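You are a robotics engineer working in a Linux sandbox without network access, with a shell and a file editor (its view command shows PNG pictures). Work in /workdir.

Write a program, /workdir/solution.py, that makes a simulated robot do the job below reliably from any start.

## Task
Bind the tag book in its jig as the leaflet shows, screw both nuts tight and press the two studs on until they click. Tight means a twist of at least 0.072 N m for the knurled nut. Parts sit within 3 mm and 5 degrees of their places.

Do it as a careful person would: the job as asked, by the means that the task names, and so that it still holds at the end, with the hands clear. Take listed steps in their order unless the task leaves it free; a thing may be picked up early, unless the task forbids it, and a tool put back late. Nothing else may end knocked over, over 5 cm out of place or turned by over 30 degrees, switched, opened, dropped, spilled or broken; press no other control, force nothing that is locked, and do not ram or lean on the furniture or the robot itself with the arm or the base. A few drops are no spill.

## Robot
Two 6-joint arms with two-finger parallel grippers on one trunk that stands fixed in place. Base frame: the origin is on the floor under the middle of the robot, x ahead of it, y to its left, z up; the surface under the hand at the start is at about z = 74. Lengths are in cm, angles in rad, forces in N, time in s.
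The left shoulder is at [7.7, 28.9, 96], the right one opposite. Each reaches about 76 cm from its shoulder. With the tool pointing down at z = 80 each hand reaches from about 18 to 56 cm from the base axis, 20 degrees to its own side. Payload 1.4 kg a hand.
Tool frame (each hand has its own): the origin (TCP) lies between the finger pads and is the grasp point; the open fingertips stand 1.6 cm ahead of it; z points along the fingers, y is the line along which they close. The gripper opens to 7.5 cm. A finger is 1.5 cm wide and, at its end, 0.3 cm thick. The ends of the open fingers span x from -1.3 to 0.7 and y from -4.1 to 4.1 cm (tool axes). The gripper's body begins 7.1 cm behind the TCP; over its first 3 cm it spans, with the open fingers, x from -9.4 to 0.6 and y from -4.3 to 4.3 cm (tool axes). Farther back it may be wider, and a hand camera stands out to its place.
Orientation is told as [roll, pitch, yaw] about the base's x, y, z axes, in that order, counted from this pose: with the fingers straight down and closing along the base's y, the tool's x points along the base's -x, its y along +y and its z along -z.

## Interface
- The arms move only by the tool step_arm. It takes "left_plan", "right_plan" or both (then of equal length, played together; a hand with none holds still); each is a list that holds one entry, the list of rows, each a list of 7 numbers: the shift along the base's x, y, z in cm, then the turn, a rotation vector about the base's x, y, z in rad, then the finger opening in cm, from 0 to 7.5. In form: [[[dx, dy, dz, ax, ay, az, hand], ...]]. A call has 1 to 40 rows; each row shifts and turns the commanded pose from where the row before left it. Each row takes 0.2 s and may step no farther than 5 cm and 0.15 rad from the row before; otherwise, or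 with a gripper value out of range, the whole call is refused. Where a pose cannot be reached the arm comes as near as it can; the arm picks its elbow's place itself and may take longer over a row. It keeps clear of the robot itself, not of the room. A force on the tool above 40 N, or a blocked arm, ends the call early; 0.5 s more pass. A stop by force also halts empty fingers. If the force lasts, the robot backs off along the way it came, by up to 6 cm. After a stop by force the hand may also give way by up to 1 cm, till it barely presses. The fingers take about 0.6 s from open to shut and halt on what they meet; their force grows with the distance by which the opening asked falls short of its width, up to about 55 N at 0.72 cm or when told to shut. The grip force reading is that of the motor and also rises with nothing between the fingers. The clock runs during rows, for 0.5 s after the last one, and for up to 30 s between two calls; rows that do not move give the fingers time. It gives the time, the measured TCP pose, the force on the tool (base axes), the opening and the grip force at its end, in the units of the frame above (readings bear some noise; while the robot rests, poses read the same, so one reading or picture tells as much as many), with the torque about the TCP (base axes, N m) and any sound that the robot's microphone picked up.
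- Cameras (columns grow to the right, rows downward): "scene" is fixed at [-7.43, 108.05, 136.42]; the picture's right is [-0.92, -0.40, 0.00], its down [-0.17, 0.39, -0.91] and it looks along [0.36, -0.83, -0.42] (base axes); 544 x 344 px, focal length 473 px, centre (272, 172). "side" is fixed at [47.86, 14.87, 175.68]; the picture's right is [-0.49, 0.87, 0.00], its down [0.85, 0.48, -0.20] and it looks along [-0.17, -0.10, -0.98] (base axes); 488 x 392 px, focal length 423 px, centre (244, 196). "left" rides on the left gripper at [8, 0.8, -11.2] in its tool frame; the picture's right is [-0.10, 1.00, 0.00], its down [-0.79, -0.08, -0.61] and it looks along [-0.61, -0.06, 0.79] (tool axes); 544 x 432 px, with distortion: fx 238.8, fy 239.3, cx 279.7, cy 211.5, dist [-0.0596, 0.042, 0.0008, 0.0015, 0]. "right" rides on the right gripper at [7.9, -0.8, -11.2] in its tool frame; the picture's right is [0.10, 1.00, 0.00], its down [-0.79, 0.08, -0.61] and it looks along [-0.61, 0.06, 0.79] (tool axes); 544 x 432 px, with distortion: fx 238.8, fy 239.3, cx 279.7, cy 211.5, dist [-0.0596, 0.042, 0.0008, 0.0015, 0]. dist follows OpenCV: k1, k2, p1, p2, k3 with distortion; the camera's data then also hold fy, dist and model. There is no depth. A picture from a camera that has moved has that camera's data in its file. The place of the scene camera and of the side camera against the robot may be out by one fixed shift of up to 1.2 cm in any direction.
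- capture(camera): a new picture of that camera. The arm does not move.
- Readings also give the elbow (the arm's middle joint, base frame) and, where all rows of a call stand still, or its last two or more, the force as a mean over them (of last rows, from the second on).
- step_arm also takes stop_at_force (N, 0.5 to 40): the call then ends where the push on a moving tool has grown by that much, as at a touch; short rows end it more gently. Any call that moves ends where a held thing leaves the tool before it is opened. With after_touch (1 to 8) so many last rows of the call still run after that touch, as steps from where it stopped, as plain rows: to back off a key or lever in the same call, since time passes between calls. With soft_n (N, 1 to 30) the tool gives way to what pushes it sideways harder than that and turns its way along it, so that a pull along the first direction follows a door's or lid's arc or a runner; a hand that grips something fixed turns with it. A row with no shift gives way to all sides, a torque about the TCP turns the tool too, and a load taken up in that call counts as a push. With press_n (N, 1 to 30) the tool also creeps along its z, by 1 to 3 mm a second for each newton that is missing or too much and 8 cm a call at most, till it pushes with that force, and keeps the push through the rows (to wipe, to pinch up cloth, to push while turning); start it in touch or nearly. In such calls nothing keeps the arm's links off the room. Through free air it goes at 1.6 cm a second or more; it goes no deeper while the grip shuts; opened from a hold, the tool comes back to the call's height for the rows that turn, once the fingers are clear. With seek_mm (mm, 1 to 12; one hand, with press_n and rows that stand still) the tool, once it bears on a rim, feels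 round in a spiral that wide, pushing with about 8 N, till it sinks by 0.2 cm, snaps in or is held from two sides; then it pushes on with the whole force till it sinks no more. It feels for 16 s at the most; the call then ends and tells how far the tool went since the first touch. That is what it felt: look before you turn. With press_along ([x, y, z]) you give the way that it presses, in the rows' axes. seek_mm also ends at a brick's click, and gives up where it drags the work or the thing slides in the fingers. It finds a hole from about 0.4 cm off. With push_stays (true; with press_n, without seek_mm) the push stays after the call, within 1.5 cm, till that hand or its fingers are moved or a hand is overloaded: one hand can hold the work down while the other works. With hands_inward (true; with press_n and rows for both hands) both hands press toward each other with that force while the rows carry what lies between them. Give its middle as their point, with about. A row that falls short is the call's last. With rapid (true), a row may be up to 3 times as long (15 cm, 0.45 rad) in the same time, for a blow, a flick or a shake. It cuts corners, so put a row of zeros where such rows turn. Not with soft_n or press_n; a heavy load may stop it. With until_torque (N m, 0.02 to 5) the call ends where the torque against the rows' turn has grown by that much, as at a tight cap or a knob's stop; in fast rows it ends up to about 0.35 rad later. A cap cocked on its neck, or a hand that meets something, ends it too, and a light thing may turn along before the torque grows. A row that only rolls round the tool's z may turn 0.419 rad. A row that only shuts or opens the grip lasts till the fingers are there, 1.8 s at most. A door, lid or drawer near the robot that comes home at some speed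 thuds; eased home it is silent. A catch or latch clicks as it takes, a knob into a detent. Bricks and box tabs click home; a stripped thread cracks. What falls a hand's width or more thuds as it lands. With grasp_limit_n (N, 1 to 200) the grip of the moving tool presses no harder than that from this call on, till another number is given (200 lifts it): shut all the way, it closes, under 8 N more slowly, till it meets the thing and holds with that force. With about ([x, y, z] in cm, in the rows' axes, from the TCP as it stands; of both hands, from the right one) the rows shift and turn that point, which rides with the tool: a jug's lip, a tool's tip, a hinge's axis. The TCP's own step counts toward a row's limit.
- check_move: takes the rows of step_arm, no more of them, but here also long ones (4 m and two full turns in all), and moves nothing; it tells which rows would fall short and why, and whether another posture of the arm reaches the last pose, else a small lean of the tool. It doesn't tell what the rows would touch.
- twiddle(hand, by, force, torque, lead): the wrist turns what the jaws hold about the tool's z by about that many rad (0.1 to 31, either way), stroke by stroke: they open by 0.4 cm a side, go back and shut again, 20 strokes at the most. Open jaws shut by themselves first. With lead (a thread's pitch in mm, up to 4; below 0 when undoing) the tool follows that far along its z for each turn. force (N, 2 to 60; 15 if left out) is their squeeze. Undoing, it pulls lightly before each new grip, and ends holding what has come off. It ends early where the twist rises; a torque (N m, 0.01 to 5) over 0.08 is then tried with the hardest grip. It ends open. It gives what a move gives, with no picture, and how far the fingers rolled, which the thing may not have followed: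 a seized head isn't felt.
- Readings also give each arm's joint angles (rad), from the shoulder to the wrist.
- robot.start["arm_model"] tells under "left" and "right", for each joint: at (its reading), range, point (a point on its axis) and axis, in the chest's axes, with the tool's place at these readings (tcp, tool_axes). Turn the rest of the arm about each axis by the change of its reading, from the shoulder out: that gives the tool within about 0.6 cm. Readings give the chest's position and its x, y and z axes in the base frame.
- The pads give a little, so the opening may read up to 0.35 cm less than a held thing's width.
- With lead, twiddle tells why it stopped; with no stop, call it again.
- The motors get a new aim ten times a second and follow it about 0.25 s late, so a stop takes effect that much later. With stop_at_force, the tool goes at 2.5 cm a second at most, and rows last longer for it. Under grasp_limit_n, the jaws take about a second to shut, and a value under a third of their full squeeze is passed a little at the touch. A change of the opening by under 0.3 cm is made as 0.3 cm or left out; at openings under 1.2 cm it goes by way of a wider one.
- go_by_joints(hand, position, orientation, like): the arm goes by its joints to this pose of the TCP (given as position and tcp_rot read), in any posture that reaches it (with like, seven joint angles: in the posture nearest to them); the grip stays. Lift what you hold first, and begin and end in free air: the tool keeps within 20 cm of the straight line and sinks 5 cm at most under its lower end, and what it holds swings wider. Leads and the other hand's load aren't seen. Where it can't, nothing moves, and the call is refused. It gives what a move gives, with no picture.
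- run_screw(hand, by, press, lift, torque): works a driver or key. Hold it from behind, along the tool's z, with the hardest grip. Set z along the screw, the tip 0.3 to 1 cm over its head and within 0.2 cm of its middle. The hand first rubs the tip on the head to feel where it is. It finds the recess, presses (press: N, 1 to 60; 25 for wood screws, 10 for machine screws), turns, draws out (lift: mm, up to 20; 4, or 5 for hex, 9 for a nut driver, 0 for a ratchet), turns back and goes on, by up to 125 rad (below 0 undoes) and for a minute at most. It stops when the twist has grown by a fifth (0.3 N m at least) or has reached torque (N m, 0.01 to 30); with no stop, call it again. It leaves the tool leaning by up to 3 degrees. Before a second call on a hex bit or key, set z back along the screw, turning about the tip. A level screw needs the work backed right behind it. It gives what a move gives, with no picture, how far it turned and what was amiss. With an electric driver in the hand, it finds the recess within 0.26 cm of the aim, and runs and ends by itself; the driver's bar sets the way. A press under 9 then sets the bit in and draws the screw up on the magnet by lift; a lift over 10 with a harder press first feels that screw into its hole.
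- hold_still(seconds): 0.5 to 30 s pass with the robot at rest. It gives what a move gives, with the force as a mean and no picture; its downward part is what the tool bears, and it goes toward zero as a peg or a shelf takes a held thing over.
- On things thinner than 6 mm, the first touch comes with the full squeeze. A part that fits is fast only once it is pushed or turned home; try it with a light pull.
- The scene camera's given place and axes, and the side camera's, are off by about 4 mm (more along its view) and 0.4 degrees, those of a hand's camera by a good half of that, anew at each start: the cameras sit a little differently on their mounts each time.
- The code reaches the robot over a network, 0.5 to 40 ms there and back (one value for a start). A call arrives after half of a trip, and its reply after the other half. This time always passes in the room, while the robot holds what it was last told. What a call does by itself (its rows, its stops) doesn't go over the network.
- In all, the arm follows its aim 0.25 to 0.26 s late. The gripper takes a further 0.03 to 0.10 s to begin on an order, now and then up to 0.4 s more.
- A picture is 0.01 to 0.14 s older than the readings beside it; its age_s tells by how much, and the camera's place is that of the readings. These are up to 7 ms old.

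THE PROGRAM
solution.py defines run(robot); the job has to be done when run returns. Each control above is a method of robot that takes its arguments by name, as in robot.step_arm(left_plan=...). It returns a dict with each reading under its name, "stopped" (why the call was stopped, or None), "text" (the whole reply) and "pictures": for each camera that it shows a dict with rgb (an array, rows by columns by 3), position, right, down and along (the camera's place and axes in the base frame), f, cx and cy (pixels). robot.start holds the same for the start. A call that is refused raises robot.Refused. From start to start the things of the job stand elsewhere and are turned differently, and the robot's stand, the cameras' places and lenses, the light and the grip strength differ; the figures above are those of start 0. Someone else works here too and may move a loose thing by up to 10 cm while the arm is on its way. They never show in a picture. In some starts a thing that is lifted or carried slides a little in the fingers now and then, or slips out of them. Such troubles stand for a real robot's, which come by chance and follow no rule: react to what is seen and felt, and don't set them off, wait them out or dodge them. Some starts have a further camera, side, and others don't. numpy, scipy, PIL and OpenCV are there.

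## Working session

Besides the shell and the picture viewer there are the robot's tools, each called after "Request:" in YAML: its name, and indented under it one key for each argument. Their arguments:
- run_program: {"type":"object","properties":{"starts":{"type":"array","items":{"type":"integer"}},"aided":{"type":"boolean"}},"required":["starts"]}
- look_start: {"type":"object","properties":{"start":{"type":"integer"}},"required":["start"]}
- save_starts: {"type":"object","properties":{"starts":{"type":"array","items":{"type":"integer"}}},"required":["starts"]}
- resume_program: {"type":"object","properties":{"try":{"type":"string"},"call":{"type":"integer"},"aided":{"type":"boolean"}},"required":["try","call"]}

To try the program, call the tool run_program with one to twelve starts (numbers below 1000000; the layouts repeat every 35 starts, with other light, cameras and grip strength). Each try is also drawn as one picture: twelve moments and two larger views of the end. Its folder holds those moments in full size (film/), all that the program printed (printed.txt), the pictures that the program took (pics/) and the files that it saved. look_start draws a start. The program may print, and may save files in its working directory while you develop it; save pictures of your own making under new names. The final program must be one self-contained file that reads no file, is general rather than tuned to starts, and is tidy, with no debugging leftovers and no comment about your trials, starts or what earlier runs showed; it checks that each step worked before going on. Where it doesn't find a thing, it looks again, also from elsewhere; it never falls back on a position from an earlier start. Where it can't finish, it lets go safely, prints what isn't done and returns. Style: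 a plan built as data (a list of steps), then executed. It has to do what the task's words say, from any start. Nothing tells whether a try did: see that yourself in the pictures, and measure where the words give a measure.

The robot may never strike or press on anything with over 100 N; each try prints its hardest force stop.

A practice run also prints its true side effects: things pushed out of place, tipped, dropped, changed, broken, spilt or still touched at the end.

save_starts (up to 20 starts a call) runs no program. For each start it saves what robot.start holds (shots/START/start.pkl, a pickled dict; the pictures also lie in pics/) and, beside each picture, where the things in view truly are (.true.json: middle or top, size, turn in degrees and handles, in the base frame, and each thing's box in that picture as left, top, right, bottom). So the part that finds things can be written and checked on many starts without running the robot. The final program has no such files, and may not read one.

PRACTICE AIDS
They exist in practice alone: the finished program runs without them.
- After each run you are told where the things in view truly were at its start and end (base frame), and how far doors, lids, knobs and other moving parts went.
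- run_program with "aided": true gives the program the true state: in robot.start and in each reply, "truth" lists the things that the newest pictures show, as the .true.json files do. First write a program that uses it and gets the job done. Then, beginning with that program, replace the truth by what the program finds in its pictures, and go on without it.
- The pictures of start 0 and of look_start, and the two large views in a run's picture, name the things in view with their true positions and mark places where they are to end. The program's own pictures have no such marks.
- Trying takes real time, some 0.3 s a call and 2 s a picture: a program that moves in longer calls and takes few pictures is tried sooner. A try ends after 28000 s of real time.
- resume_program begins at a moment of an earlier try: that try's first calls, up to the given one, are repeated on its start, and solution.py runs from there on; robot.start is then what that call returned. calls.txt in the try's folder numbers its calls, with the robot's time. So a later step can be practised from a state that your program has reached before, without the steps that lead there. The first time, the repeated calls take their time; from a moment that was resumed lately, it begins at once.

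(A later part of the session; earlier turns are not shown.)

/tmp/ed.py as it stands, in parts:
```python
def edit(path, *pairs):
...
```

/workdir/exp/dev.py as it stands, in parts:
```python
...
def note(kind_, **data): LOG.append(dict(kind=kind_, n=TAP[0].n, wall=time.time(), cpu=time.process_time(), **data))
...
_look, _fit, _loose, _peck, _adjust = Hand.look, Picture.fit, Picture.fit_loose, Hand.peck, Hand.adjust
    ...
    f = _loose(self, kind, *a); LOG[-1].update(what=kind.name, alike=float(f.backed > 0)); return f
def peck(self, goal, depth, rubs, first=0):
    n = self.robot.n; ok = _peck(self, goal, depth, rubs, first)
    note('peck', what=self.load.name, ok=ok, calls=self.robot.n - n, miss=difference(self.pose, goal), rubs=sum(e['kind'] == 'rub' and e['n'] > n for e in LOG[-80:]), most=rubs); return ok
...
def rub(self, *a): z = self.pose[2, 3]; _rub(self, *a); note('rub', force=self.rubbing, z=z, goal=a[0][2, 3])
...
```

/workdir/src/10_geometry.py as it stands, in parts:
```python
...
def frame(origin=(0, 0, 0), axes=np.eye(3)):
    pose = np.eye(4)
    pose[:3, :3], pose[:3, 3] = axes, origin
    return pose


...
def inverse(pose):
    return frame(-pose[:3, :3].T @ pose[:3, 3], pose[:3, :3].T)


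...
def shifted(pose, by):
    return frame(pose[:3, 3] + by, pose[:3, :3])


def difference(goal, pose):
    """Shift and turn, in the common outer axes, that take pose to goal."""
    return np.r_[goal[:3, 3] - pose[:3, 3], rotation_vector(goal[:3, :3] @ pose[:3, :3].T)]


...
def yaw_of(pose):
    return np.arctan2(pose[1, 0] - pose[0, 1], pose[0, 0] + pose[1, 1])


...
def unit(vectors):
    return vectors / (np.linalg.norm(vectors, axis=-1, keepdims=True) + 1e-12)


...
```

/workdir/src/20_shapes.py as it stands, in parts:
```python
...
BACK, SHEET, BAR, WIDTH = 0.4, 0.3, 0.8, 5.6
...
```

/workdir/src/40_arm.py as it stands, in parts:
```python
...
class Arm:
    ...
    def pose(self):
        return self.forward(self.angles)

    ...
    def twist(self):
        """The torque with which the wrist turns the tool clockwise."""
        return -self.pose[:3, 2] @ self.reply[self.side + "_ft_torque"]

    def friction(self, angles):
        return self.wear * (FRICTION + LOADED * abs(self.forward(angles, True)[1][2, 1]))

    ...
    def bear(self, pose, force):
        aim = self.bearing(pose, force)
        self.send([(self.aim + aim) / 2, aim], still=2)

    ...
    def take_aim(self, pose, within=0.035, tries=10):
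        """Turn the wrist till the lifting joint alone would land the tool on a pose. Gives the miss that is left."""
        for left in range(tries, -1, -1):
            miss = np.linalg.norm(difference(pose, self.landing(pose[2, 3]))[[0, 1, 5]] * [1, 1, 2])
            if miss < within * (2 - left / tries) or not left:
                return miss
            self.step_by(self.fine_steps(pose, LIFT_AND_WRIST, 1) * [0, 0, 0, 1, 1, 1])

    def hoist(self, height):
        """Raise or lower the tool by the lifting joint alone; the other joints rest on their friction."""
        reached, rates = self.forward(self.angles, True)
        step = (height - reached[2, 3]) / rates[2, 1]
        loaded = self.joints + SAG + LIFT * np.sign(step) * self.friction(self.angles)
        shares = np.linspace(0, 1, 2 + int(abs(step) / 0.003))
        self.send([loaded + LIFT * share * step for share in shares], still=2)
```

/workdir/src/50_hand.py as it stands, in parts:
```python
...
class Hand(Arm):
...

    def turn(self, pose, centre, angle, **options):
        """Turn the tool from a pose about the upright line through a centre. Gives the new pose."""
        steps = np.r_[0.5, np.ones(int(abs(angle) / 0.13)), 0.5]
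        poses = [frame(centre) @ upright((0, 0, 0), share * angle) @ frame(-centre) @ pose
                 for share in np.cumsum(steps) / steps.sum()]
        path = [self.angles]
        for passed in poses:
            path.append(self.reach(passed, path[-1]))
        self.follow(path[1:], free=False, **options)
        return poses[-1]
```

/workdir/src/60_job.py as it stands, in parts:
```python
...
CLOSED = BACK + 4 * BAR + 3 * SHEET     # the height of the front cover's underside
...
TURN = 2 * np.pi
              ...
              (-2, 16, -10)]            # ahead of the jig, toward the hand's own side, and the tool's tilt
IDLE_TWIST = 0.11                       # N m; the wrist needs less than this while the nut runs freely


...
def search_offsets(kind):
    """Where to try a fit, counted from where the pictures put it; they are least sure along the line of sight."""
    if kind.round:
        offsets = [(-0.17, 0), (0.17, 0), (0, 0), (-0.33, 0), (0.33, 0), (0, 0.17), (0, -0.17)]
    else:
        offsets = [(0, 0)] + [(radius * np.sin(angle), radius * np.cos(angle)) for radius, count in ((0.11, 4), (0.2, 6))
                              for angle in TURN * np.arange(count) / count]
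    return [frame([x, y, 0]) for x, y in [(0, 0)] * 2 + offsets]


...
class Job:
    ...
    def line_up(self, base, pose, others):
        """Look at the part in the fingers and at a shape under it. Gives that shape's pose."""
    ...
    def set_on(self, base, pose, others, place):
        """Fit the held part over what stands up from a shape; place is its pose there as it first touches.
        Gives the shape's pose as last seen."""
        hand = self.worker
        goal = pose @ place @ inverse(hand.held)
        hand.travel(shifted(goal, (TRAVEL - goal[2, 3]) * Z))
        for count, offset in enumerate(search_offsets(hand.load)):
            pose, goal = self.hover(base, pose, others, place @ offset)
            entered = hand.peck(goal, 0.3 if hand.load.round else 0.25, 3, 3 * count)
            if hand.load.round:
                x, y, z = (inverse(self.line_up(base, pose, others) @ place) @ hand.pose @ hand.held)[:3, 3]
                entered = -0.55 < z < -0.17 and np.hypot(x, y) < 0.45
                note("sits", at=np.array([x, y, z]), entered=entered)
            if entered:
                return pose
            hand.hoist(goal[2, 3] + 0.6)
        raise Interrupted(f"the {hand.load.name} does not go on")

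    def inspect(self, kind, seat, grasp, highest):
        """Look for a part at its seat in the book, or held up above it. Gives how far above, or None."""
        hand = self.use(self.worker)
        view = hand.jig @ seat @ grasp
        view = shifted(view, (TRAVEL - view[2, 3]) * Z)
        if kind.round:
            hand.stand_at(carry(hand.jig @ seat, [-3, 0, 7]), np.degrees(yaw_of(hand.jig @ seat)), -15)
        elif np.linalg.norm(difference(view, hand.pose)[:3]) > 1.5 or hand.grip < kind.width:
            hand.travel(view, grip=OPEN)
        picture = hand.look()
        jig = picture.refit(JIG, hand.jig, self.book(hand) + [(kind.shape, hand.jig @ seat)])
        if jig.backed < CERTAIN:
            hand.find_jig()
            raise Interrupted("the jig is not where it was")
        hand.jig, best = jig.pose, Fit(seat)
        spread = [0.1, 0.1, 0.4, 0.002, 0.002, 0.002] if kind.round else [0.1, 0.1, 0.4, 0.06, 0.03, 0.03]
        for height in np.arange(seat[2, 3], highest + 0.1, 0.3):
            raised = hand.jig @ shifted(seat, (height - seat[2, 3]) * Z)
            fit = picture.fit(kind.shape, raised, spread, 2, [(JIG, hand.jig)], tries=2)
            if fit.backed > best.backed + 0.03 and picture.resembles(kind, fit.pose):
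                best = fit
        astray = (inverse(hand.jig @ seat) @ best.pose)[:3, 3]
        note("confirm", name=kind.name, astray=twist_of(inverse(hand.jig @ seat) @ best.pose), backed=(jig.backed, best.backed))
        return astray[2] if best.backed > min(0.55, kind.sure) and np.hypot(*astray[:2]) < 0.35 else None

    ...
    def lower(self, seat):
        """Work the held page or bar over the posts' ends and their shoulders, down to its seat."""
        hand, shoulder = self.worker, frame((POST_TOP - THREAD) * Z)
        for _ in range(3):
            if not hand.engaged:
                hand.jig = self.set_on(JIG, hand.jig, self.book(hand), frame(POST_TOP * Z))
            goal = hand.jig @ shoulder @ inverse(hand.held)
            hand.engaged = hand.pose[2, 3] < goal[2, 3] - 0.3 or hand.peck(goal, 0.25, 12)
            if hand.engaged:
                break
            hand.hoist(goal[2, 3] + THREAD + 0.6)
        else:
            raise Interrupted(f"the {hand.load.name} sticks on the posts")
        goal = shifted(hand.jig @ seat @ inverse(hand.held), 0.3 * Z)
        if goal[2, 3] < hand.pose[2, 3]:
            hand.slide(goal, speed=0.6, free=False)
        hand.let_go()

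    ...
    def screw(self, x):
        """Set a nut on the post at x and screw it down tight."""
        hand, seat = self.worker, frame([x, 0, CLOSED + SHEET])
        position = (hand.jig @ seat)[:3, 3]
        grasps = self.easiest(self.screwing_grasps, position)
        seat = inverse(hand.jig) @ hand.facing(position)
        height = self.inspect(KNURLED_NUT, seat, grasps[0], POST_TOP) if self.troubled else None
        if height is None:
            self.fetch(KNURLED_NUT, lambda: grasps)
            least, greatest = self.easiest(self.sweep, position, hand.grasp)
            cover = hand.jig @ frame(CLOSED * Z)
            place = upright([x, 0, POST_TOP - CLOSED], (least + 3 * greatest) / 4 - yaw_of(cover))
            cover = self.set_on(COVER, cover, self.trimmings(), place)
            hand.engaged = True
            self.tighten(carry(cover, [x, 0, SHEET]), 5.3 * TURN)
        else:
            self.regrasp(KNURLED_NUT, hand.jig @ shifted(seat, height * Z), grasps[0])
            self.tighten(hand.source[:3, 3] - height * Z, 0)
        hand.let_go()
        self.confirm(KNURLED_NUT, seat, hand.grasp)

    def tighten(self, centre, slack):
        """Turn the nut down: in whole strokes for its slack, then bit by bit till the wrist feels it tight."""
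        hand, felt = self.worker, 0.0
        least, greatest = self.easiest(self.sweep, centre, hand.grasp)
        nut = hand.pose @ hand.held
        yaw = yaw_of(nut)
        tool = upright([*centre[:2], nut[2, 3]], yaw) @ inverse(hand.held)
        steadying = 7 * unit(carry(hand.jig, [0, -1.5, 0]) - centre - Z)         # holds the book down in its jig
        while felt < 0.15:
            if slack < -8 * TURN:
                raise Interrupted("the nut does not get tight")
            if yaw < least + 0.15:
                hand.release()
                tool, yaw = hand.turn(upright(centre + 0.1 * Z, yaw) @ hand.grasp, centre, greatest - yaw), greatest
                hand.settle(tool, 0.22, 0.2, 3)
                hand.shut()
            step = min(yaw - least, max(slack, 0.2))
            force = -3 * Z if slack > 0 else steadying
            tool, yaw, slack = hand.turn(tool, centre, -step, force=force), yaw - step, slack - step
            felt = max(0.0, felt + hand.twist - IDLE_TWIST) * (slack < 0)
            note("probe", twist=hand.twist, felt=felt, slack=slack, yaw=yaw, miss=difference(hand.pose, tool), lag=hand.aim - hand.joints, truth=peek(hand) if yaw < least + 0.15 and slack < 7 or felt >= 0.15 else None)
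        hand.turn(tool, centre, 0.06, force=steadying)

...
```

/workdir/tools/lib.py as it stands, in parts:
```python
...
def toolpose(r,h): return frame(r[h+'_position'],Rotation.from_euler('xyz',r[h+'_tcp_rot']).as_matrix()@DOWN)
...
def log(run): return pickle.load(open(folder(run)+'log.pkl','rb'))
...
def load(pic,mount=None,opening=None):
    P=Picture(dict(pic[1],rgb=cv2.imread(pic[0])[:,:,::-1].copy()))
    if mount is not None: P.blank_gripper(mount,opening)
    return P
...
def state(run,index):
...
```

```bash
cd /workdir; cat src/30_picture.py; cat src/00_head.py; cat tools/sm.py
```

```text
# ---------------------------------------------------------------- pictures

SURE, POSSIBLE = 0.7, 0.45      # shares of an outline that a picture must back
EDGE_NOISE = 0.6        # px; covers the errors that neighbouring samples share
WIDE, NARROW = (6, 5, 4, 3, 2.5, 2, 1.5, 1.5), (2.5, 2, 2, 1.5, 1.5)       # px searched for edges, round by round


def varied(pose, middle, twist):
    """A pose in the camera's frame, turned about its middle and moved along the line of sight to that."""
    moved = pose @ frame(middle) @ nudge(twist) @ frame(-middle)
    sight, there = unit(carry(pose, middle)), carry(moved, middle)
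    return shifted(moved, sight * (sight @ there) - there)


class Fit:
    """A shape's pose, with the share and the number of its edge points that the picture backs."""

    def __init__(self, pose, information=np.zeros((6, 6)), backed=0.0, count=0):
        self.pose, self.information, self.backed, self.count = pose, information, backed, count


class Picture:
    """One picture of a hand camera."""

    def __init__(self, data, camera=np.eye(4)):
        self.rgb, self.camera, self.table_tint = data["rgb"].astype(np.float32), camera, None
        self.height, self.width = self.rgb.shape[:2]
        self.focal = np.array([data["f"], data.get("fy", data["f"])])
        self.centre = np.array([data["cx"], data["cy"]]) - 0.5
        self.distortion = np.array(data.get("dist", np.zeros(5)), float)
        self.blind = np.zeros(self.rgb.shape[:2], np.uint8)
        smooth = cv2.GaussianBlur(self.rgb, (0, 0), 0.9)
        self.slopes = cv2.Sobel(smooth, -1, 1, 0) / 8, cv2.Sobel(smooth, -1, 0, 1) / 8

    def project(self, points):
        depth = np.maximum(points[..., 2], 0.5)
        x, y = points[..., 0] / depth, points[..., 1] / depth
        k1, k2, p1, p2, k3 = self.distortion
        r = np.minimum(x * x + y * y, 3.0)
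        gain = 1 + r * (k1 + r * (k2 + r * k3))
        return self.centre + self.focal * np.stack([x * gain + 2 * p1 * x * y + p2 * (r + 2 * x * x),
                                                    y * gain + p1 * (r + 2 * y * y) + 2 * p2 * x * y], -1)

    def sample(self, pixels):
        pixels = pixels.astype(np.float32)
        return cv2.remap(self.rgb, pixels[..., 0], pixels[..., 1], cv2.INTER_CUBIC, borderMode=cv2.BORDER_REPLICATE)

    def blank_gripper(self, mount, opening):
        """Mark the pixels that the hand's own fingers and body cover."""
        finger = np.vstack([FINGER[4:], FINGER[:4]])
        for points in [GRIPPER_BODY] + [finger_points(part, opening, side) for side in (-1, 1)
                                        for part in (finger[[0, 1, 2, 3, 4, 9, 10]],
                                                     np.vstack([FINGER[[1, 2, 8, 10]], FINGER_ROOT]))]:
            pixels = self.project(carry(inverse(mount), points))
            cv2.fillConvexPoly(self.blind, cv2.convexHull(np.round(pixels).astype(np.int32)), 1)
        self.blind = cv2.dilate(self.blind, cv2.getStructuringElement(cv2.MORPH_ELLIPSE, (7, 7)))

    def shows(self, pixels, border=4):
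        column, row = np.moveaxis(np.round(pixels).astype(int), -1, 0)
        inside = (column >= border) & (column < self.width - border) & (row >= border) & (row < self.height - border)
        return inside & (self.blind[row * inside, column * inside] == 0)

    def outline(self, shape, pose, others=()):
        """The shape's visible edge points, their pixels and the normals of the edges there."""
        edges = shape.edges(inverse(pose)[:3, 3], self.focal[0])
        points = carry(pose, edges[:, :3])
        pixels = self.project(points)
        seen = self.shows(pixels) & (points[:, 2] > 2)
        for other, its_pose in others:
            back = inverse(its_pose)
            seen &= ~other.hides(carry(back, points), back[:3, 3], 0.12)
        along = self.project(points + 0.01 * edges[:, 3:] @ pose[:3, :3].T) - pixels
        return edges[seen, :3], pixels[seen], unit(along[seen])[:, ::-1] * [1, -1]

    def align(self, shape, pose, others, reach):
        """Slide the outline over the picture; gives the pose at which it lies on the strongest edges."""
        points, pixels, normals = self.outline(shape, pose, others)
        if len(points) < 12:
            return pose
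        every = max(1, len(points) // 150)
        pixels, normals = pixels[::every], normals[::every]
        shifts = np.mgrid[-reach:reach + 1, -reach:reach + 1].reshape(2, -1).T
        column, row = np.moveaxis(np.round(pixels).astype(int) + shifts[:, None], -1, 0)
        column, row = np.clip(column, 0, self.width - 1), np.clip(row, 0, self.height - 1)
        across = self.slopes[0][row, column] * normals[:, :1] + self.slopes[1][row, column] * normals[:, 1:]
        strength = np.sqrt((across ** 2).sum(-1))
        scores = (strength / (strength + 6) * (1 - self.blind[row, column])).mean(1)
        scores *= 1 - 0.08 * (shifts ** 2).sum(1) / reach ** 2
        depth = carry(pose, points)[:, 2].mean()
        return shifted(pose, np.r_[shifts[scores.argmax()] * depth / self.focal, 0])

    def edge_offsets(self, pixels, normals, reach):
        """How far along each normal the nearest clear edge lies, and whether there is one."""
        steps = np.arange(-reach - 1, reach + 1.01, 0.5)
        track = pixels[:, None] + steps[:, None] * normals[:, None]
        aside = 0.7 * normals[:, None, ::-1] * [1, -1]
        profile = (self.sample(track) + self.sample(track + aside) + self.sample(track - aside)) / 3
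        slope = np.linalg.norm(profile[:, 2:] - profile[:, :-2], axis=2)
        before, here, after = slope[:, :-2], slope[:, 1:-1], slope[:, 2:]
        steps = steps[2:-2]
        worth = (here >= before) * (here >= after) * here / (here + 12) * np.exp(-0.5 * (steps / reach) ** 2)
        best = np.arange(len(pixels)), worth.argmax(1)
        fine = 0.25 * (before[best] - after[best]) / np.minimum(before[best] - 2 * here[best] + after[best], -1e-6)
        return steps[best[1]] + np.clip(fine, -0.5, 0.5), (worth[best] > 0) & (here[best] > 6)

    def refine(self, shape, pose, guess, spread, others, reaches):
        """Draw a pose, in the camera's frame, onto the picture's edges."""
        prior = np.diag(1 / np.square(spread))
        result = Fit(pose)
        for reach in reaches:
            points, pixels, normals = self.outline(shape, pose, others)
            if len(points) < 12:
                return Fit(pose)
            offsets, clear = self.edge_offsets(pixels, normals, reach)
            rates = np.stack([((self.project(carry(pose @ nudge(1e-4 * axis), points)) - pixels) * normals).sum(1)
                              for axis in np.eye(6)], 1) / 1e-4
            astray, step = twist_of(inverse(guess) @ pose), np.zeros(6)
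            for scale in (reach / 2, reach / 4, reach / 5):
                weights = clear / (1 + ((offsets - rates @ step) / scale) ** 2) ** 2 / EDGE_NOISE ** 2
                information = rates.T @ (weights[:, None] * rates)
                step = np.linalg.solve(information + prior, rates.T @ (weights * offsets) - prior @ astray)
            pose = pose @ nudge(step)
            good = clear & (np.abs(offsets - rates @ step) < 0.6)
            result = Fit(pose, information, good.mean(), int(good.sum()))
        return result

    def fit(self, shape, expected, spread, reach, others=(), tries=12):
        """Find a shape within reach pixels of its expected pose, from up to so many first guesses.
        spread: how far the pose may be out, along and about its own axes. others: (shape, pose) of what may hide it."""
        back = inverse(self.camera)
        guess, others = back @ expected, [(other, back @ pose) for other, pose in others]
        best, dice = Fit(guess), np.random.default_rng(1)
        for count in range(tries):
            if count == 0:
                start, reaches = self.align(shape, guess, others, reach), WIDE if reach > 8 else NARROW
            elif count == 1:
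                start, reaches = guess, NARROW
            elif count % 2:
                aside = np.r_[2.5 * unit(dice.normal(size=2)) * carry(best.pose, shape.middle)[2] / self.focal, 0]
                start, reaches = shifted(best.pose, aside), NARROW
            else:
                start = varied(best.pose if count % 4 else guess, shape.middle, dice.normal(size=6) * spread * 0.6)
                start, reaches = self.align(shape, start, others, min(reach, 5) if count % 4 else reach), WIDE[2:]
            fit = self.refine(shape, start, guess, spread, others, reaches)
            best = fit if fit.backed > best.backed + 0.02 else best
            if best.backed > 0.93:
                break
        best.pose = self.camera @ best.pose
        return best

    def refit(self, shape, expected, others):
        """Fit a shape that should be close to its expected pose; in doubt, look farther and longer."""
        fit = self.fit(shape, expected, [0.5] * 3 + [0.02] * 3, 8, others)
        if fit.backed > SURE:
            return fit
        again = self.fit(shape, expected, [1.4] * 3 + [0.03] * 3, 18, others, tries=48)
        return again if again.backed > fit.backed else fit

    def tints_at(self, points):
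        """The tints at a grid of points, and which of them the picture shows."""
        seen = carry(inverse(self.camera), points)
        pixels = self.project(seen)
        return tints(self.sample(pixels)), self.shows(pixels) & (seen[..., 2] > 3)

    def plan_view(self, area, height):
        """A level grid over an area (least and greatest x and y), with its tints and which of them show."""
        x, y = np.mgrid[area[0]:area[1]:CELL, area[2]:area[3]:CELL]
        points = np.stack([x, y, 0 * x + height], -1)
        return (points, *self.tints_at(points))

    def common_tint(self, area):
        """The tint of the well-lit table."""
        _, found, shown = self.plan_view(area, TABLE)
        found = found[shown]
        return np.median(found[found[:, 2] > np.median(found[:, 2])], axis=0)

    def resembles(self, kind, pose, others=()):
        """Whether enough shows of the face of a thing at this pose, and it has the tint of its kind."""
        face = carry(pose, kind.face)
        found, shown = (row[0] for row in self.tints_at(face[None]))
        for other, its_pose in others:
            back = inverse(its_pose)
            shown &= ~other.hides(carry(back, face), carry(back, self.camera[:3, 3]), 0)
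        if shown.mean() < 0.3:
            return False
        return (np.abs(np.median(found[shown], axis=0) - self.table_tint - kind.tint) < kind.leeway).all()

    def candidates(self, kind, area, level):
        """Poses at which a face of the kind's size and tint stands out from what is round it, the best first."""
        points, found, shown = self.plan_view(area, level + kind.height)
        shown = shown.astype(np.float32)
        alike = (kind.likeness(found - self.table_tint) * shown).astype(np.float32)
        best, best_yaw = np.zeros(shown.shape), np.zeros(shown.shape)
        for yaw in [0] if kind.round else np.arange(0, np.pi, 0.8 / kind.radius):
            face, band = kind.stencil(yaw)
            face_sum, face_shown, band_sum, band_shown = (
                cv2.filter2D(image, -1, stencil / stencil.sum(), borderType=cv2.BORDER_CONSTANT)
                for stencil in (face, band) for image in (alike, shown))
            score = face_sum / np.maximum(face_shown, 0.7) - band_sum / np.maximum(band_shown, 0.3)
            best_yaw, best = np.where(score > best, yaw, best_yaw), np.maximum(score, best)
        for _ in range(5):
            cell = np.unravel_index(best.argmax(), best.shape)
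            if best[cell] < 0.15:
                return
            yield upright(points[cell] - kind.height * Z, best_yaw[cell])
            best[np.linalg.norm(points - points[cell], axis=-1) < max(2.5, 0.7 * kind.radius)] = 0

    def fit_loose(self, kind, expected, reach, others=(), tries=12):
        """Fit a thing that lies somewhere near its expected pose; backed is 0 if it has the wrong tint."""
        spread = [1.5, 1.5, 0.3, 0.003, 0.003, 0.003] if kind.round else [1.5, 1.5, 1, 0.05, 0.05, 0.12]
        fit = self.fit(kind.shape, expected, spread, reach, others, tries)
        fit.backed *= self.resembles(kind, fit.pose, others)
        return fit

    def search(self, kind, area, level, others=()):
        """The fits of all things of a kind that stand in an area at about this level, the best first."""
        fits = []
        for middle in self.candidates(kind, area, level):
            ends = (0,) if kind.round or kind is SPACER_BAR else (0, np.pi)
            poses = [middle @ upright((0, 0, 0), end) @ frame(-kind.middle) for end in ends]
            fits += [max((self.fit_loose(kind, pose, 9, others, 7) for pose in poses), key=lambda fit: fit.backed)
                     ] if self.resembles(kind, poses[0], others) else []
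        return sorted((fit for fit in fits if fit.backed > kind.sure), key=lambda fit: -fit.backed)
"""Bind the tag book."""
from functools import partial
from itertools import takewhile

import cv2
import numpy as np
from scipy.optimize import least_squares
from scipy.spatial.transform import Rotation
from lib import *
# sm.py NNN [starts]: summary of a batch
for d in sorted(glob.glob('/workdir/runs/%s_start*'%sys.argv[1])):
    r=d.split('start')[-1]
    if len(sys.argv)>2 and r not in sys.argv[2:]: continue
    L=log(sys.argv[1]+':'+r); out=[]
    for e in L:
        k=e['kind']
        if k=='step': out.append('|%d@%d'%(e['index'],e['n']))
        elif k=='peck': out.append(('s' if e['most']>6 else '')+('' if e['ok'] else '!')+str(e['rubs']))
        elif k=='confirm': out.append('z%.1f/%.2f'%(e['astray'][2]*10,e['backed'][1]) if e['backed'][1] else 'none')
        elif k=='trouble': out.append('T%d'%e['n'])
        elif k=='press' and (e['heard'] or e['push']>35): out.append('P%d%s'%(e['push'],e['heard']))
        elif k=='probe' and e['felt']>=.15: out.append('N%.2f/%.2f'%(5.3-e['slack']/6.283,e['twist']))
        elif k=='error': out.append('ERROR')
    c=[e for e in L if e['kind']=='call']
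    print(r,' '.join(out),'| pics',sum(e['name']=='capture' for e in c),'wall %d cpu %d capwall %d'%(L[-1]['wall']-L[0]['wall'],L[-1]['cpu']-L[0]['cpu'],sum(b['wall']-a['wall'] for a,b in zip(L,L[1:]) if b.get('name')=='capture')),'t0',round(L[0]['wall']%1e4))
```

```bash
cd /workdir/tools; python - <<'EOF'
from lib import *
np.set_printoptions(precision=2)
for run in ['033:79','029:48','029:62','029:54','029:44']:
  try: L=log(run)
  except Exception as x: print(run,'none'); continue
  out=[]
  for e in L:
    if e['kind']=='step' and out: print(run,' '.join(out)); out=[]
    if e['kind']=='probe': out.append(('|' if e['slack']<0 and not any('|' in o for o in out) else '')+'%d'%round(e['twist']*100)+(';' if e['truth'] else ''))
  if out: print(run,' '.join(out))
L=log('033:79')
for e in L:
    if e['kind']=='call' and 668<=e['n']<=680 and e['name']=='step_arm':
        r=e['r']; s='left' if 'left_plan' in e['kw'] else 'right'
        print(e['n'],s,r[s+'_ft_force'],r[s+'_ft_torque'],r[s+'_opening'],r[s+'_tcp_rot'])
EOF
ls ../runs | tail -22 | tr '\n' ' '
```

```text
033:79 14 12 10 11 11 9 11 10 6 8 9 10 12 7 10 5; 10; 10; 13; 12 |1 4 4 7 8 10; 0 -2 -5 1 2 3 6 8; -5 -3 1 5 2 6 6 8; 3 3 14 19 20;
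033:79 5 6 10 6 5 8 6 7 9 8 5 9 7; 10; 4; 11; -1 |1 11 2 14 9 16 15 15 21;
029:48 4; 8; 5; 5; 9; 5; 7; 5; 6; 8; 7 |8 11; 12 8 7 7 5 5 6 3 8 5 9 8 9 10 12; 7 10 10 8 15 8 9 15 17 21;
029:48 5; 12; 6; 4; 9; 6; 4; 8; 6; 6; 6 |3 7; 12 10 3 6 8 8 11 5 6 7 6 2 3 7 11; 4 4 8 4 5 7 10 13 14 18 19;
029:62 8; 3; 6; 1; -2; 1; 6; 3; 3; -2; 2; 7; 2; 2; 3; -2; 2; -2; 5; 2 |5 8 3 0 5 3; 0 6 15 18 17;
029:62 8; 8; 3; 9; 11; 9; 6; 8; 7; 6; 12; 8; 8; 13; 6; 4; 8 |10 15 18 16;
029:54 6; 5; 10; 12; 10; 5; 7; 10; 11; 8; 4 |5 4; 9 6 9 11 10 10 8 9 5 6 9 8 8 7 10; 5 7 1 6 10 7 15 17 21;
029:54 6; 7; 6; 8; 8; 4; 7; 5; 5; 9; 6 |4 6; 3 2 2 6 4 8 4 3 4 2 4 2 2 3 3; 7 11 13 3 4 2 7 15 14 22;
029:44 none
668 left [5.0, -5.4, 0.5] [0.15, -0.04, 0.09] 1.39 [-0.069, -0.658, 0.209]
669 left [6.0, -6.0, 3.7] [0.15, 0.0, 0.12] 1.39 [-0.061, -0.672, 0.004]
670 left [5.2, -4.9, 4.0] [0.06, 0.14, 0.15] 1.39 [-0.04, -0.682, -0.208]
671 left [5.5, -3.4, 2.7] [0.09, 0.03, 0.07] 1.39 [-0.015, -0.695, -0.419]
672 left [-10.8, 5.5, 4.9] [-0.06, 0.02, 0.13] 1.39 [0.01, -0.691, -0.632]
673 left [-9.3, 5.5, 4.5] [0.0, 0.07, 0.07] 1.39 [0.038, -0.695, -0.85]
674 left [-11.4, 6.0, 5.4] [-0.02, 0.08, 0.14] 1.39 [0.065, -0.683, -1.065]
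675 left [-11.7, 5.7, 4.3] [-0.05, 0.13, 0.09] 1.39 [0.091, -0.679, -1.276]
676 left [-9.3, 3.2, 5.3] [0.05, 0.14, 0.1] 1.39 [0.113, -0.665, -1.487]
677 left [-14.0, 6.9, 4.4] [0.14, 0.26, 0.07] 1.39 [0.134, -0.651, -1.7]
679 left [11.4, -2.9, 2.9] [-0.01, 0.22, -0.08] 1.39 [0.138, -0.656, -1.657]
680 left [4.9, -2.2, 1.6] [-0.02, -0.09, -0.07] 1.39 [0.134, -0.662, -1.651]
024_start44 024_start46 024_start51 024_start53 024_start6 024_start60 024_start67 025_start35 026_start2 026_start35 027_start35 028_start35 029_start39 029_start45 029_start48 029_start54 029_start62 029_start79 030_start0 031_start0 032_start0 033_start79 
```

```bash
cd /workdir/tools; python - <<'EOF'
from lib import *
np.set_printoptions(precision=2)
L=log('033:79'); calls={e['n']:e for e in L if e['kind']=='call'}
st={e['index']:e for e in L if e['kind']=='step'}
J=state('033:79',10); h=J.worker; print(h.side,h.held[:3,3],h.grasp[:3,3],np.degrees(yaw_of(h.jig)))
J2=state('033:79',11); print(J2.worker.held[:3,3])
step=9
for e in L:
    if e['kind']=='step': step=e['index']
    if e['kind']=='probe' and e['slack']<0:
        n=e['n']; c=calls[n]
        if c['name']=='capture': c=calls[n-1]
        r=c['r']; T=toolpose(r,'left'); hh=(J if step==9 else J2).worker
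        x=1.9 if step==9 else -1.9
        F=7*unit(hh.jig[:3,:3]@np.array([-x,-1.5,-(CLOSED+SHEET)])-Z)
        rr=T[:3,:3]@(hh.held@frame(0.57*Z))[:3,3]/100
        Fr=np.array(r['left_ft_force']); M=np.array(r['left_ft_torque'])
        print(step,n,'yaw %.2f tw %.2f model %.3f meas %.3f  Mz %.2f'%(e['yaw'],e['twist'],T[:3,2]@np.cross(rr,F),-T[:3,2]@np.cross(rr,Fr),M[2]),F,Fr)
EOF
```

```text
left [ 0.58 -0.    1.55] [-0.62  0.    1.82] 0.1456647836983345
[0.51 0.02 1.6 ]
9 455 yaw -0.43 tw 0.01 model -0.005 meas -0.001  Mz 0.14 [-2.09 -1.68 -6.47] [10.6 -4.5  1.6]
9 456 yaw -0.63 tw 0.04 model -0.005 meas 0.002  Mz 0.17 [-2.09 -1.68 -6.47] [-6.3  3.6  5.3]
9 457 yaw -0.83 tw 0.04 model -0.006 meas 0.005  Mz 0.16 [-2.09 -1.68 -6.47] [-6.5  3.8  6.1]
9 458 yaw -1.03 tw 0.07 model -0.006 meas 0.011  Mz 0.14 [-2.09 -1.68 -6.47] [-8.2  3.3  4.3]
9 459 yaw -1.23 tw 0.08 model -0.006 meas 0.016  Mz 0.12 [-2.09 -1.68 -6.47] [-9.5  3.9  4. ]
9 461 yaw -1.39 tw 0.10 model -0.006 meas 0.023  Mz 0.14 [-2.09 -1.68 -6.47] [-11.5   2.9   5. ]
9 466 yaw 0.16 tw 0.00 model -0.002 meas 0.017  Mz 0.17 [-2.09 -1.68 -6.47] [10.8 -6.4  3.5]
9 467 yaw -0.04 tw -0.02 model -0.003 meas 0.005  Mz 0.13 [-2.09 -1.68 -6.47] [ 7.9 -2.6  4. ]
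9 468 yaw -0.24 tw -0.05 model -0.004 meas 0.006  Mz 0.14 [-2.09 -1.68 -6.47] [ 9.3 -5.1  2.8]
9 469 yaw -0.44 tw 0.01 model -0.005 meas -0.001  Mz 0.14 [-2.09 -1.68 -6.47] [11.4 -5.1  3.1]
9 470 yaw -0.64 tw 0.02 model -0.005 meas 0.002  Mz 0.17 [-2.09 -1.68 -6.47] [-6.6  4.1  5.2]
9 471 yaw -0.84 tw 0.03 model -0.006 meas 0.006  Mz 0.14 [-2.09 -1.68 -6.47] [-6.7  3.6  3.9]
9 472 yaw -1.04 tw 0.06 model -0.006 meas 0.010  Mz 0.15 [-2.09 -1.68 -6.47] [-7.9  4.3  4.3]
9 474 yaw -1.24 tw 0.08 model -0.006 meas 0.016  Mz 0.13 [-2.09 -1.68 -6.47] [-9.   2.5  3.9]
9 479 yaw 0.16 tw -0.05 model -0.002 meas 0.017  Mz 0.11 [-2.09 -1.68 -6.47] [10.1 -6.1  3.6]
9 480 yaw -0.04 tw -0.03 model -0.003 meas 0.012  Mz 0.12 [-2.09 -1.68 -6.47] [11.2 -6.1  2.9]
9 481 yaw -0.24 tw 0.01 model -0.004 meas 0.008  Mz 0.15 [-2.09 -1.68 -6.47] [10.7 -6.4  3.5]
9 482 yaw -0.44 tw 0.05 model -0.005 meas 0.001  Mz 0.18 [-2.09 -1.68 -6.47] [10.6 -5.9  2.6]
9 483 yaw -0.64 tw 0.02 model -0.005 meas 0.004  Mz 0.16 [-2.09 -1.68 -6.47] [-7.4  3.7  5.5]
9 484 yaw -0.84 tw 0.06 model -0.006 meas 0.005  Mz 0.14 [-2.09 -1.68 -6.47] [-6.8  4.2  5.5]
9 485 yaw -1.04 tw 0.06 model -0.006 meas 0.013  Mz 0.14 [-2.09 -1.68 -6.47] [-8.6  3.1  5.3]
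9 487 yaw -1.24 tw 0.08 model -0.006 meas 0.017  Mz 0.16 [-2.09 -1.68 -6.47] [-9.3  2.8  4.3]
9 492 yaw 0.16 tw 0.03 model -0.002 meas 0.017  Mz 0.16 [-2.09 -1.68 -6.47] [10.  -6.1  3.7]
9 493 yaw -0.04 tw 0.03 model -0.003 meas 0.012  Mz 0.17 [-2.09 -1.68 -6.47] [10.2 -5.9  2.8]
9 494 yaw -0.24 tw 0.14 model -0.004 meas 0.007  Mz 0.28 [-2.09 -1.68 -6.47] [ 9.3 -5.5  2.8]
9 495 yaw -0.44 tw 0.19 model -0.005 meas 0.000  Mz 0.30 [-2.09 -1.68 -6.47] [ 8.2 -3.9  1.6]
9 497 yaw -0.64 tw 0.20 model -0.005 meas 0.003  Mz 0.31 [-2.09 -1.68 -6.47] [-6.3  3.3  4.7]
10 669 yaw 0.00 tw 0.01 model -0.003 meas 0.009  Mz 0.12 [ 2.12 -1.65 -6.46] [ 6.  -6.   3.7]
10 670 yaw -0.20 tw 0.11 model -0.002 meas 0.005  Mz 0.15 [ 2.12 -1.65 -6.46] [ 5.2 -4.9  4. ]
10 671 yaw -0.40 tw 0.02 model -0.001 meas 0.000  Mz 0.07 [ 2.12 -1.65 -6.46] [ 5.5 -3.4  2.7]
10 672 yaw -0.60 tw 0.14 model -0.001 meas 0.005  Mz 0.13 [ 2.12 -1.65 -6.46] [-10.8   5.5   4.9]
10 673 yaw -0.80 tw 0.09 model -0.000 meas 0.007  Mz 0.07 [ 2.12 -1.65 -6.46] [-9.3  5.5  4.5]
10 674 yaw -1.00 tw 0.16 model 0.001 meas 0.013  Mz 0.14 [ 2.12 -1.65 -6.46] [-11.4   6.    5.4]
10 675 yaw -1.20 tw 0.15 model 0.001 meas 0.017  Mz 0.09 [ 2.12 -1.65 -6.46] [-11.7   5.7   4.3]
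10 676 yaw -1.40 tw 0.15 model 0.002 meas 0.015  Mz 0.10 [ 2.12 -1.65 -6.46] [-9.3  3.2  5.3]
10 678 yaw -1.60 tw 0.21 model 0.002 meas 0.025  Mz 0.07 [ 2.12 -1.65 -6.46] [-14.    6.9   4.4]
```

```bash
cd /workdir/tools; cat > n18.py <<'EOF'
from lib import *
np.set_printoptions(precision=2)
for run in sys.argv[1:]:
  L=log(run); calls={e['n']:e for e in L if e['kind']=='call'}; a=[];b=[];c2=[]; last=None
  def flush():
    if a: print(run,'tilt',tilt); print(' tw',''.join(a)); print(' Mz',''.join(b)); a.clear(); b.clear()
  for e in L:
    if e['kind']=='step': flush(); last=None
    if e['kind']=='probe' and e['slack']<4:
        n=e['n']; c=calls[n]
        if c['name']=='capture': c=calls[n-1]
        s='left' if 'left_plan' in c['kw'] else 'right'
        r=c['r']; T=toolpose(r,s); tilt=int(np.degrees(np.arccos(-T[2,2])))
        Fr=np.array(r[s+'_ft_force']); M=np.array(r[s+'_ft_torque'])
        sep=';' if last is not None and e['yaw']>last-0.1 else ' '; last=e['yaw']
        a.append(sep+'%2d'%round(100*e['twist'])); b.append(sep+'%2d'%round(100*M[2]))
  flush()
EOF
python n18.py 033:79 029:48 029:62 029:54 029:79 2>&1 | cut -c1-200; grep -l probe ../runs/*/log.pkl | sed 's/.*runs.//;s/.log.pkl//' | tr '\n' ' '
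```

```text
033:79 tilt 43
 tw  10;13;12  1  4  4  7  8 10; 0 -2 -5  1  2  3  6  8;-5 -3  1  5  2  6  6  8; 3  3 14 19 20
 Mz  11;14;10 14 17 16 14 12 14;17 13 14 14 17 14 15 13;11 12 15 18 16 14 14 16;16 17 28 30 31
033:79 tilt 37
 tw   4;11;-1  1 11  2 14  9 16 15 15 21
 Mz   9;13; 9 12 15  7 13  7 14  9 10  7
029:48 tilt 16
 tw   8; 7  8 11;12  8  7  7  5  5  6  3  8  5  9  8  9 10 12; 7 10 10  8 15  8  9 15 17 21
 Mz   9; 8  9  9;12  7 10 10  8  8  8  7 10  8 13 10 14 12 13; 7  9 13 10 17  9 11 17 21 26
029:48 tilt 16
 tw   6; 6  3  7;12 10  3  6  8  8 11  5  6  7  6  2  3  7 11; 4  4  8  4  5  7 10 13 14 18 19
 Mz   8;11  5 11;10 10  8 10 12 11 13  7 12  9 10  6  7 10  9; 8  7  7  9  7 11 13 15 19 21 24
029:62 tilt 40
 tw  -2; 5; 2  5  8  3  0  5  3; 0  6 15 18 17
 Mz   9;13;12 10 12 13  8 10 14; 6 13 14 13  9
029:62 tilt 35
 tw   6; 4; 8 10 15 18 16
 Mz   6; 5;12  8 11 12 12
029:54 tilt 14
 tw   8; 4  5  4; 9  6  9 11 10 10  8  9  5  6  9  8  8  7 10; 5  7  1  6 10  7 15 17 21
 Mz   7; 7  9  5;10  8  8 11  9 11  8  7  6  7  8  9  9  6  7; 7  9  7  8 12  9 17 17 22
029:54 tilt 14
 tw   9; 6  4  6; 3  2  2  6  4  8  4  3  4  2  4  2  2  3  3; 7 11 13  3  4  2  7 15 14 22
 Mz   8; 8  7  6; 8  6  6 10  7 11  6  5  8  8 10  7  8  8  7; 7 10 12  6  7  6 10 17 17 25
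024_start19 024_start35 024_start36 024_start46 024_start51 024_start53 024_start6 024_start60 024_start67 029_start48 029_start54 029_start62 029_start79 033_start79 
```

```bash
cd /workdir/tools; cat > n18.py <<'EOF'
from lib import *
np.set_printoptions(precision=2)
for run in sys.argv[1:]:
  L=log(run); calls={e['n']:e for e in L if e['kind']=='call'}; a=[];b=[];c2=[]; last=None; held=None; allz=[]
  def flush():
    if a: print(run,'tilt',tilt,'base %.3f +- %.3f n %d'%(np.median(allz),np.std(allz),len(allz))); print(' Mz',''.join(b)); print(' Mn',''.join(c2)); a.clear(); b.clear(); c2.clear(); allz.clear()
  for e in L:
    if e['kind']=='step': flush(); last=None
    if e['kind']=='fit' and e['by'][-1]=='check_load': held=e['mount']@e['pose']
    if e['kind']=='probe':
        n=e['n']; c=calls[n]
        if c['name']=='capture': c=calls[n-1]
        s='left' if 'left_plan' in c['kw'] else 'right'
        r=c['r']; T=toolpose(r,s); tilt=int(np.degrees(np.arccos(-T[2,2])))
        Fr=np.array(r[s+'_ft_force']); M=np.array(r[s+'_ft_torque']); Mn=M-np.cross(T[:3,:3]@held[:3,3]/100,Fr)
        if e['slack']>0: allz.append(Mn[2])
        if e['slack']>4: continue
        sep=';' if last is not None and e['yaw']>last-0.1 else ' '; last=e['yaw']
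        a.append(sep+'%2d'%round(100*e['twist'])); b.append(sep+'%2d'%round(100*M[2])); c2.append(sep+'%2d'%round(100*Mn[2]))
  flush()
EOF
python n18.py 033:79 029:48 029:62 029:54 029:79 024:19 024:35 024:36 024:46 024:51 024:53 024:6 024:60 024:67 2>&1 | cut -c1-200
```

```text
033:79 tilt 43 base 0.191 +- 0.020 n 19
 Mz  11;14;10 14 17 16 14 12 14;17 13 14 14 17 14 15 13;11 12 15 18 16 14 14 16;16 17 28 30 31
 Mn  18;21;12 13 18 17 17 16 20;21 14 15 13 18 16 18 18;14 14 16 18 17 15 18 21;19 19 29 30 32
033:79 tilt 37 base 0.178 +- 0.017 n 16
 Mz   9;13; 9 12 15  7 13  7 14  9 10  7
 Mn  15;20;12 15 17  8 14  8 17 13 14 14
029:48 tilt 16 base 0.103 +- 0.016 n 10
 Mz   9; 8  9  9;12  7 10 10  8  8  8  7 10  8 13 10 14 12 13; 7  9 13 10 17  9 11 17 21 26
 Mn  12;11 12 12;14  8 12 12  9  9  8  8 12 10 16 13 17 16 16; 9 11 15 11 18  9 11 17 22 28
029:48 tilt 16 base 0.117 +- 0.021 n 10
 Mz   8;11  5 11;10 10  8 10 12 11 13  7 12  9 10  6  7 10  9; 8  7  7  9  7 11 13 15 19 21 24
 Mn  12;14  9 15;12 12 10 11 14 11 13  7 14 11 13  9 10 13 13;10  9  9 11  8 11 13 15 21 23 27
029:62 tilt 40 base 0.229 +- 0.031 n 19
 Mz   9;13;12 10 12 13  8 10 14; 6 13 14 13  9
 Mn  21;23;16 10 15 18 15 19 25;13 17 16 13 12
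029:62 tilt 35 base 0.140 +- 0.026 n 16
 Mz   6; 5;12  8 11 12 12
 Mn   9;10;14  9 12 12 13
029:54 tilt 14 base 0.088 +- 0.024 n 10
 Mz   7; 7  9  5;10  8  8 11  9 11  8  7  6  7  8  9  9  6  7; 7  9  7  8 12  9 17 17 22
 Mn   9; 9 11  7;11  9  9 12  9 11  8  7  6  8  9 10 10  8  9; 9 10  8  9 12  9 17 17 23
029:54 tilt 14 base 0.096 +- 0.017 n 10
 Mz   8; 8  7  6; 8  6  6 10  7 11  6  5  8  8 10  7  8  8  7; 7 10 12  6  7  6 10 17 17 25
 Mn  10;10  8  8;10  7  8 11  8 12  6  5  9  9 11  9 10 10 10; 9 12 14  7  8  7 10 17 18 26
Traceback (most recent call last):
  File "/workdir/tools/n18.py", line 16, in <module>
    if e['slack']>0: allz.append(Mn[2])
       ~^^^^^^^^^
KeyError: 'slack'
```

```bash
cd /workdir; cp -r src old/src033; cd tools; cat ed.py; python - <<'EOF'
from lib import *
for run in ['033:79','029:48','029:62','029:54']:
  L=log(run); calls={e['n']:e for e in L if e['kind']=='call'}; out=[]
  for e in L:
    if e['kind']=='step':
        if out: print(run,' '.join(out))
        out=[]; idle=0.11; felt=0
    if e['kind']=='probe':
        n=e['n']; c=calls[n]
        if c['name']=='capture': c=calls[n-1]
        s='left' if 'left_plan' in c['kw'] else 'right'; tw=c['r'][s+'_ft_torque'][2]
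        felt=max(0,felt+tw-idle-0.045)*(e['slack']<0); idle+=0.15*(min(tw,idle+0.04)-idle)
        if felt>0: out.append('%.2f:%d/%d/%d'%(5.3-e['slack']/TURN,tw*100,idle*100,felt*100))
EOF
```

```text
def edit(path, *pairs):
    path='/workdir/src/'+path if '/' not in path else path
    s=open(path).read()
    for old,new in pairs:
        if isinstance(old,tuple):
            a=s.index(old[0]); b=s.index(old[1],a+1) if old[1] else len(s); s=s[:a]+new+s[b:]
        else:
            assert s.count(old)==1,(s.count(old),old); s=s.replace(old,new)
    open(path,'w').write(s)
033:79 5.36:17/12/0 6.09:28/15/8 6.12:30/16/18 6.15:31/16/28
029:48 5.78:14/9/0 6.00:17/10/2 6.10:17/11/1 6.13:21/11/7 6.16:26/12/16
029:48 6.10:15/9/1 6.13:19/10/5 6.16:21/11/11 6.19:24/11/20
029:54 6.06:17/9/4 6.10:17/9/7 6.13:22/10/15
029:54 6.10:17/8/4 6.13:17/9/8 6.16:25/9/19
```

```bash
cd /workdir/tools; python - <<'EOF'
from ed import edit
edit('40_arm.py',(('''        """The torque with which the wrist turns''','\n    def friction'),'''        """The torque with which the arm turns the tool clockwise, as seen from above."""
        return self.reply[self.side + "_ft_torque"][2]
'''))
edit('50_hand.py',(('    def peck(','    def turn('),'''    def peck(self, goal, rubs, first=0):
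        """Lower the tool through a pose; if it is held up there, push and rub. Tells whether it got through."""
        deeper = shifted(goal, -0.25 * Z)
        self.take_aim(goal)
        self.hoist(deeper[2, 3] - 0.25)
        self.rubbing = min(self.rubbing, 1.0)
        for count in range(rubs):
            if self.pose[2, 3] < deeper[2, 3]:
                break
            self.rub(deeper, np.pi / 4 + 1.18 * (first + count), 1.5 + 0.1 * count)
        miss = difference(self.pose, deeper)
        return miss[2] < 0 and np.linalg.norm(miss[:2]) < 0.5

    def correct_range(self, excess):
        """The held part looks this much higher than it is known to be, so it lies farther along the line of sight."""
        part = self.pose @ self.held
        sight = (part - self.pose @ self.mount)[:3, 3]
        step = np.clip(0.8 * excess / -unit(sight)[2], -0.2, 0.2) * unit(sight)
        self.held = inverse(self.pose) @ shifted(part, step)

'''))
edit('60_job.py',
('''IDLE_TWIST = 0.11                       # N m; the wrist needs less than this while the nut runs freely
''','''FREE_RUN = 5.6 * TURN                   # a nut surely turns this far before it meets the cover
'''),
('[(-0.17, 0), (0.17, 0), (0, 0), (-0.33, 0), (0.33, 0), (0, 0.17), (0, -0.17)]','[(0, 0), (-0.11, 0), (0.11, 0), (0, 0.11), (0, -0.11), (-0.22, 0), (0.22, 0)]'),
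(('''            entered = hand.peck(goal, 0.3''','''            hand.hoist(goal[2, 3] + 0.6)'''),'''            if self.slips_on(goal, base, pose, others, place) if hand.load.round else hand.peck(goal, 3, 3 * count):
                return pose
'''),
('''    def inspect(self, kind, seat''','''    def slips_on(self, goal, base, pose, others, place):
        """Bear down on a nut or stud and see whether it sinks over its post or pin, or rests on the top."""
        hand = self.worker
        hand.take_aim(goal)
        hand.hoist(goal[2, 3] - 0.5)
        for push in (3, 5):
            hand.bear(goal, -push * Z)
            x, y, z = (inverse(self.line_up(base, pose, others) @ place) @ hand.pose @ hand.held)[:3, 3]
            note("sits", at=np.array([x, y, z]), entered=-0.6 < z < -0.2)
            if not -0.25 < z < -0.04:
                break
        if abs(z) < 0.2:
            hand.correct_range(z - 0.02)
        return -0.6 < z <= -0.2 and np.hypot(x, y) < 0.45

    def inspect(self, kind, seat'''),
('hand.peck(goal, 0.25, 12)','hand.peck(goal, 12)'),
('5.3 * TURN)','FREE_RUN)'),
('''then bit by bit till the wrist feels it tight."""
        hand, felt = self.worker, 0.0''','''then bit by bit till its twist has clearly risen above
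        what the arm needs while the nut runs freely."""
        hand, felt, idle = self.worker, 0.0, 0.11'''),
('while felt < 0.15:','while felt < 0.14:'),
('''            felt = max(0.0, felt + hand.twist - IDLE_TWIST) * (slack < 0)
''','''            felt = max(0.0, felt + hand.twist - idle - 0.045) * (slack < 0)
            idle += 0.15 * min(hand.twist - idle, 0.04)
'''),
('felt=felt, slack=slack','felt=felt, idle=idle, slack=slack'),('slack < 7 or felt >= 0.15','slack < 2 or felt >= 0.14'))
edit('/workdir/exp/dev.py',('''def peck(self, goal, depth, rubs, first=0):
    n = self.robot.n; ok = _peck(self, goal, depth, rubs, first)''','''def peck(self, goal, rubs, first=0):
    n = self.robot.n; ok = _peck(self, goal, rubs, first)'''))
edit('/workdir/tools/sm.py',("e['felt']>=.15: out.append('N%.2f/%.2f'%(5.3-e['slack']/6.283,e['twist']))","e['felt']>=.14: out.append('N%.2f/%.2f-%.2f'%(5.6-e['slack']/6.283,e['twist'],e['idle']))\n        elif k=='sits': out.append('%s%.1f'%('in' if e['entered'] else '^',e['at'][2]*10))"))
EOF
cat mock.py | head -60; cat ../build.sh
```

```text
from lib import *
import time
# ideal robot and ideal pictures: catches code errors and reach gaps. mock.py first_step runs...
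def note(k,**d):
    if k=='trouble': print('   trouble',d)
def peek(h): return None
import lib; lib.note,lib.peek=note,peek
class Mock:
    class Refused(Exception): pass
    def __init__(s,job): s.job,s.n,s.rows,s.start=job,0,0,{}; s.cmd={h.side:h.forward(h.aim) for h in (job.worker,job.helper)}; s.q={h.side:h.aim for h in (job.worker,job.helper)}; s.o={'left':7.5,'right':7.5}
    def step_arm(s,**kw):
        s.n+=1; r={'stopped':None,'heard':'snap'}
        for h in (s.job.worker,s.job.helper):
            rows=kw.get(h.side+'_plan',[[]])[0]; assert len(rows)<=40; s.rows+=len(rows)
            for w in rows:
                assert np.isfinite(w).all() and 0<=w[6]<=7.5 and np.linalg.norm(w[:3])<=5 and np.linalg.norm(w[3:6])<=.15
                s.cmd[h.side]=frame(s.cmd[h.side][:3,3]+w[:3],rotation(w[3:6])@s.cmd[h.side][:3,:3]); s.o[h.side]=max(w[6],h.load.width-.1 if h.load else 0)
            if rows:
                a=h.aim-SAG; f=h.friction(h.angles); s.q[h.side]=np.clip(s.q[h.side],a-f*.9,a+f*.9)
                if np.linalg.norm(difference(s.cmd[h.side],h.forward(h.aim)))>.02: print('drift',h.side)
                if (h.aim<h.limits[0]+[0,0,.05,0,0,0]).any() or (h.aim>h.limits[1]).any(): print('limit',h.side,h.aim)
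            p=h.forward(s.q[h.side]); q=np.zeros(7); q[MOVING]=s.q[h.side]
            r.update({h.side+'_position':p[:3,3]-h.shift,h.side+'_tcp_rot':Rotation.from_matrix(p[:3,:3]@DOWN).as_euler('xyz'),h.side+'_joint angles':q,h.side+'_opening':s.o[h.side],h.side+'_ft_torque':[0,0,.2]})
        return r
class Pic:
    def __init__(s,h): s.camera=h.pose@h.mount; h.robot.n+=1
    def fit(s,shape,e,*a,**k): return Fit(e,backed=.95)
    def fit_loose(s,kind,e,*a,**k): return Fit(e,backed=.95)
    def refit(s,shape,e,*a,**k): return Fit(e,backed=.95)
    def search(s,*a,**k): return []
    def resembles(s,*a): return True
Hand.look=lambda h: Pic(h)
Hand.gauge=lambda h,k,p,o: p
_p=Hand.peck
def peck(h,goal,*a): r=_p(h,goal,*a); h.hoist(goal[2,3]-.35); return r
Hand.peck=peck; Job.hunts=0
if __name__=='__main__':
  for r in sys.argv[2:]:
    j=state(r,1); m=Mock(j); j.worker.robot=j.helper.robot=m; out=[]; t0=time.process_time()
    new=Job.__new__(Job)
    L=log(r); T={(t['name'],tuple(t['centre'])):t for e in L if e['kind'] in('start','call') and e['n']<27 for t in e['r'].get('truth',[])}
    j.loose=[s for s in j.loose if s.backed>.76 and not s.kind.round]; jt=[t for t in T.values() if t['name']=='back cover'][0]['centre']
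    for t in T.values():
        for K in (KNURLED_NUT,ROSE_STUD,JEWEL_STUD):
            if K.name.split()[0] in t['name'].split(): j.loose.append(Sighting(K,frame([t['centre'][0]-jt[0],t['centre'][1]-jt[1]-5.3,TRAY-PLATE]),.9))
    for h in (j.worker,j.helper): h.rubbing=.8; h.strain=0; h.limits[0,2]=STRAIGHT_ELBOW
    for k,(text,action,*args) in enumerate(PLAN):
        if k==0: continue
        if k<int(sys.argv[1]): j.bound.append((args[0],frame((BACK+sum(o.height for o,_ in j.bound))*Z))); continue
        n=m.n; ok=j.attempt(text,action,args); out.append('%d%s%s'%(m.n-n,j.worker.side[0],'' if ok else '!'))
        if not ok: break
    print(r,out,'rows',m.rows,'cpu %d'%(time.process_time()-t0))
#!/bin/bash
# usage: build.sh [python lines]  -> dev build
cd /workdir; (cat src/[0-6]*.py exp/dev.py; for l in "$@"; do echo "$l"; done) > solution.py; python3 -m py_compile solution.py && wc -l solution.py
```

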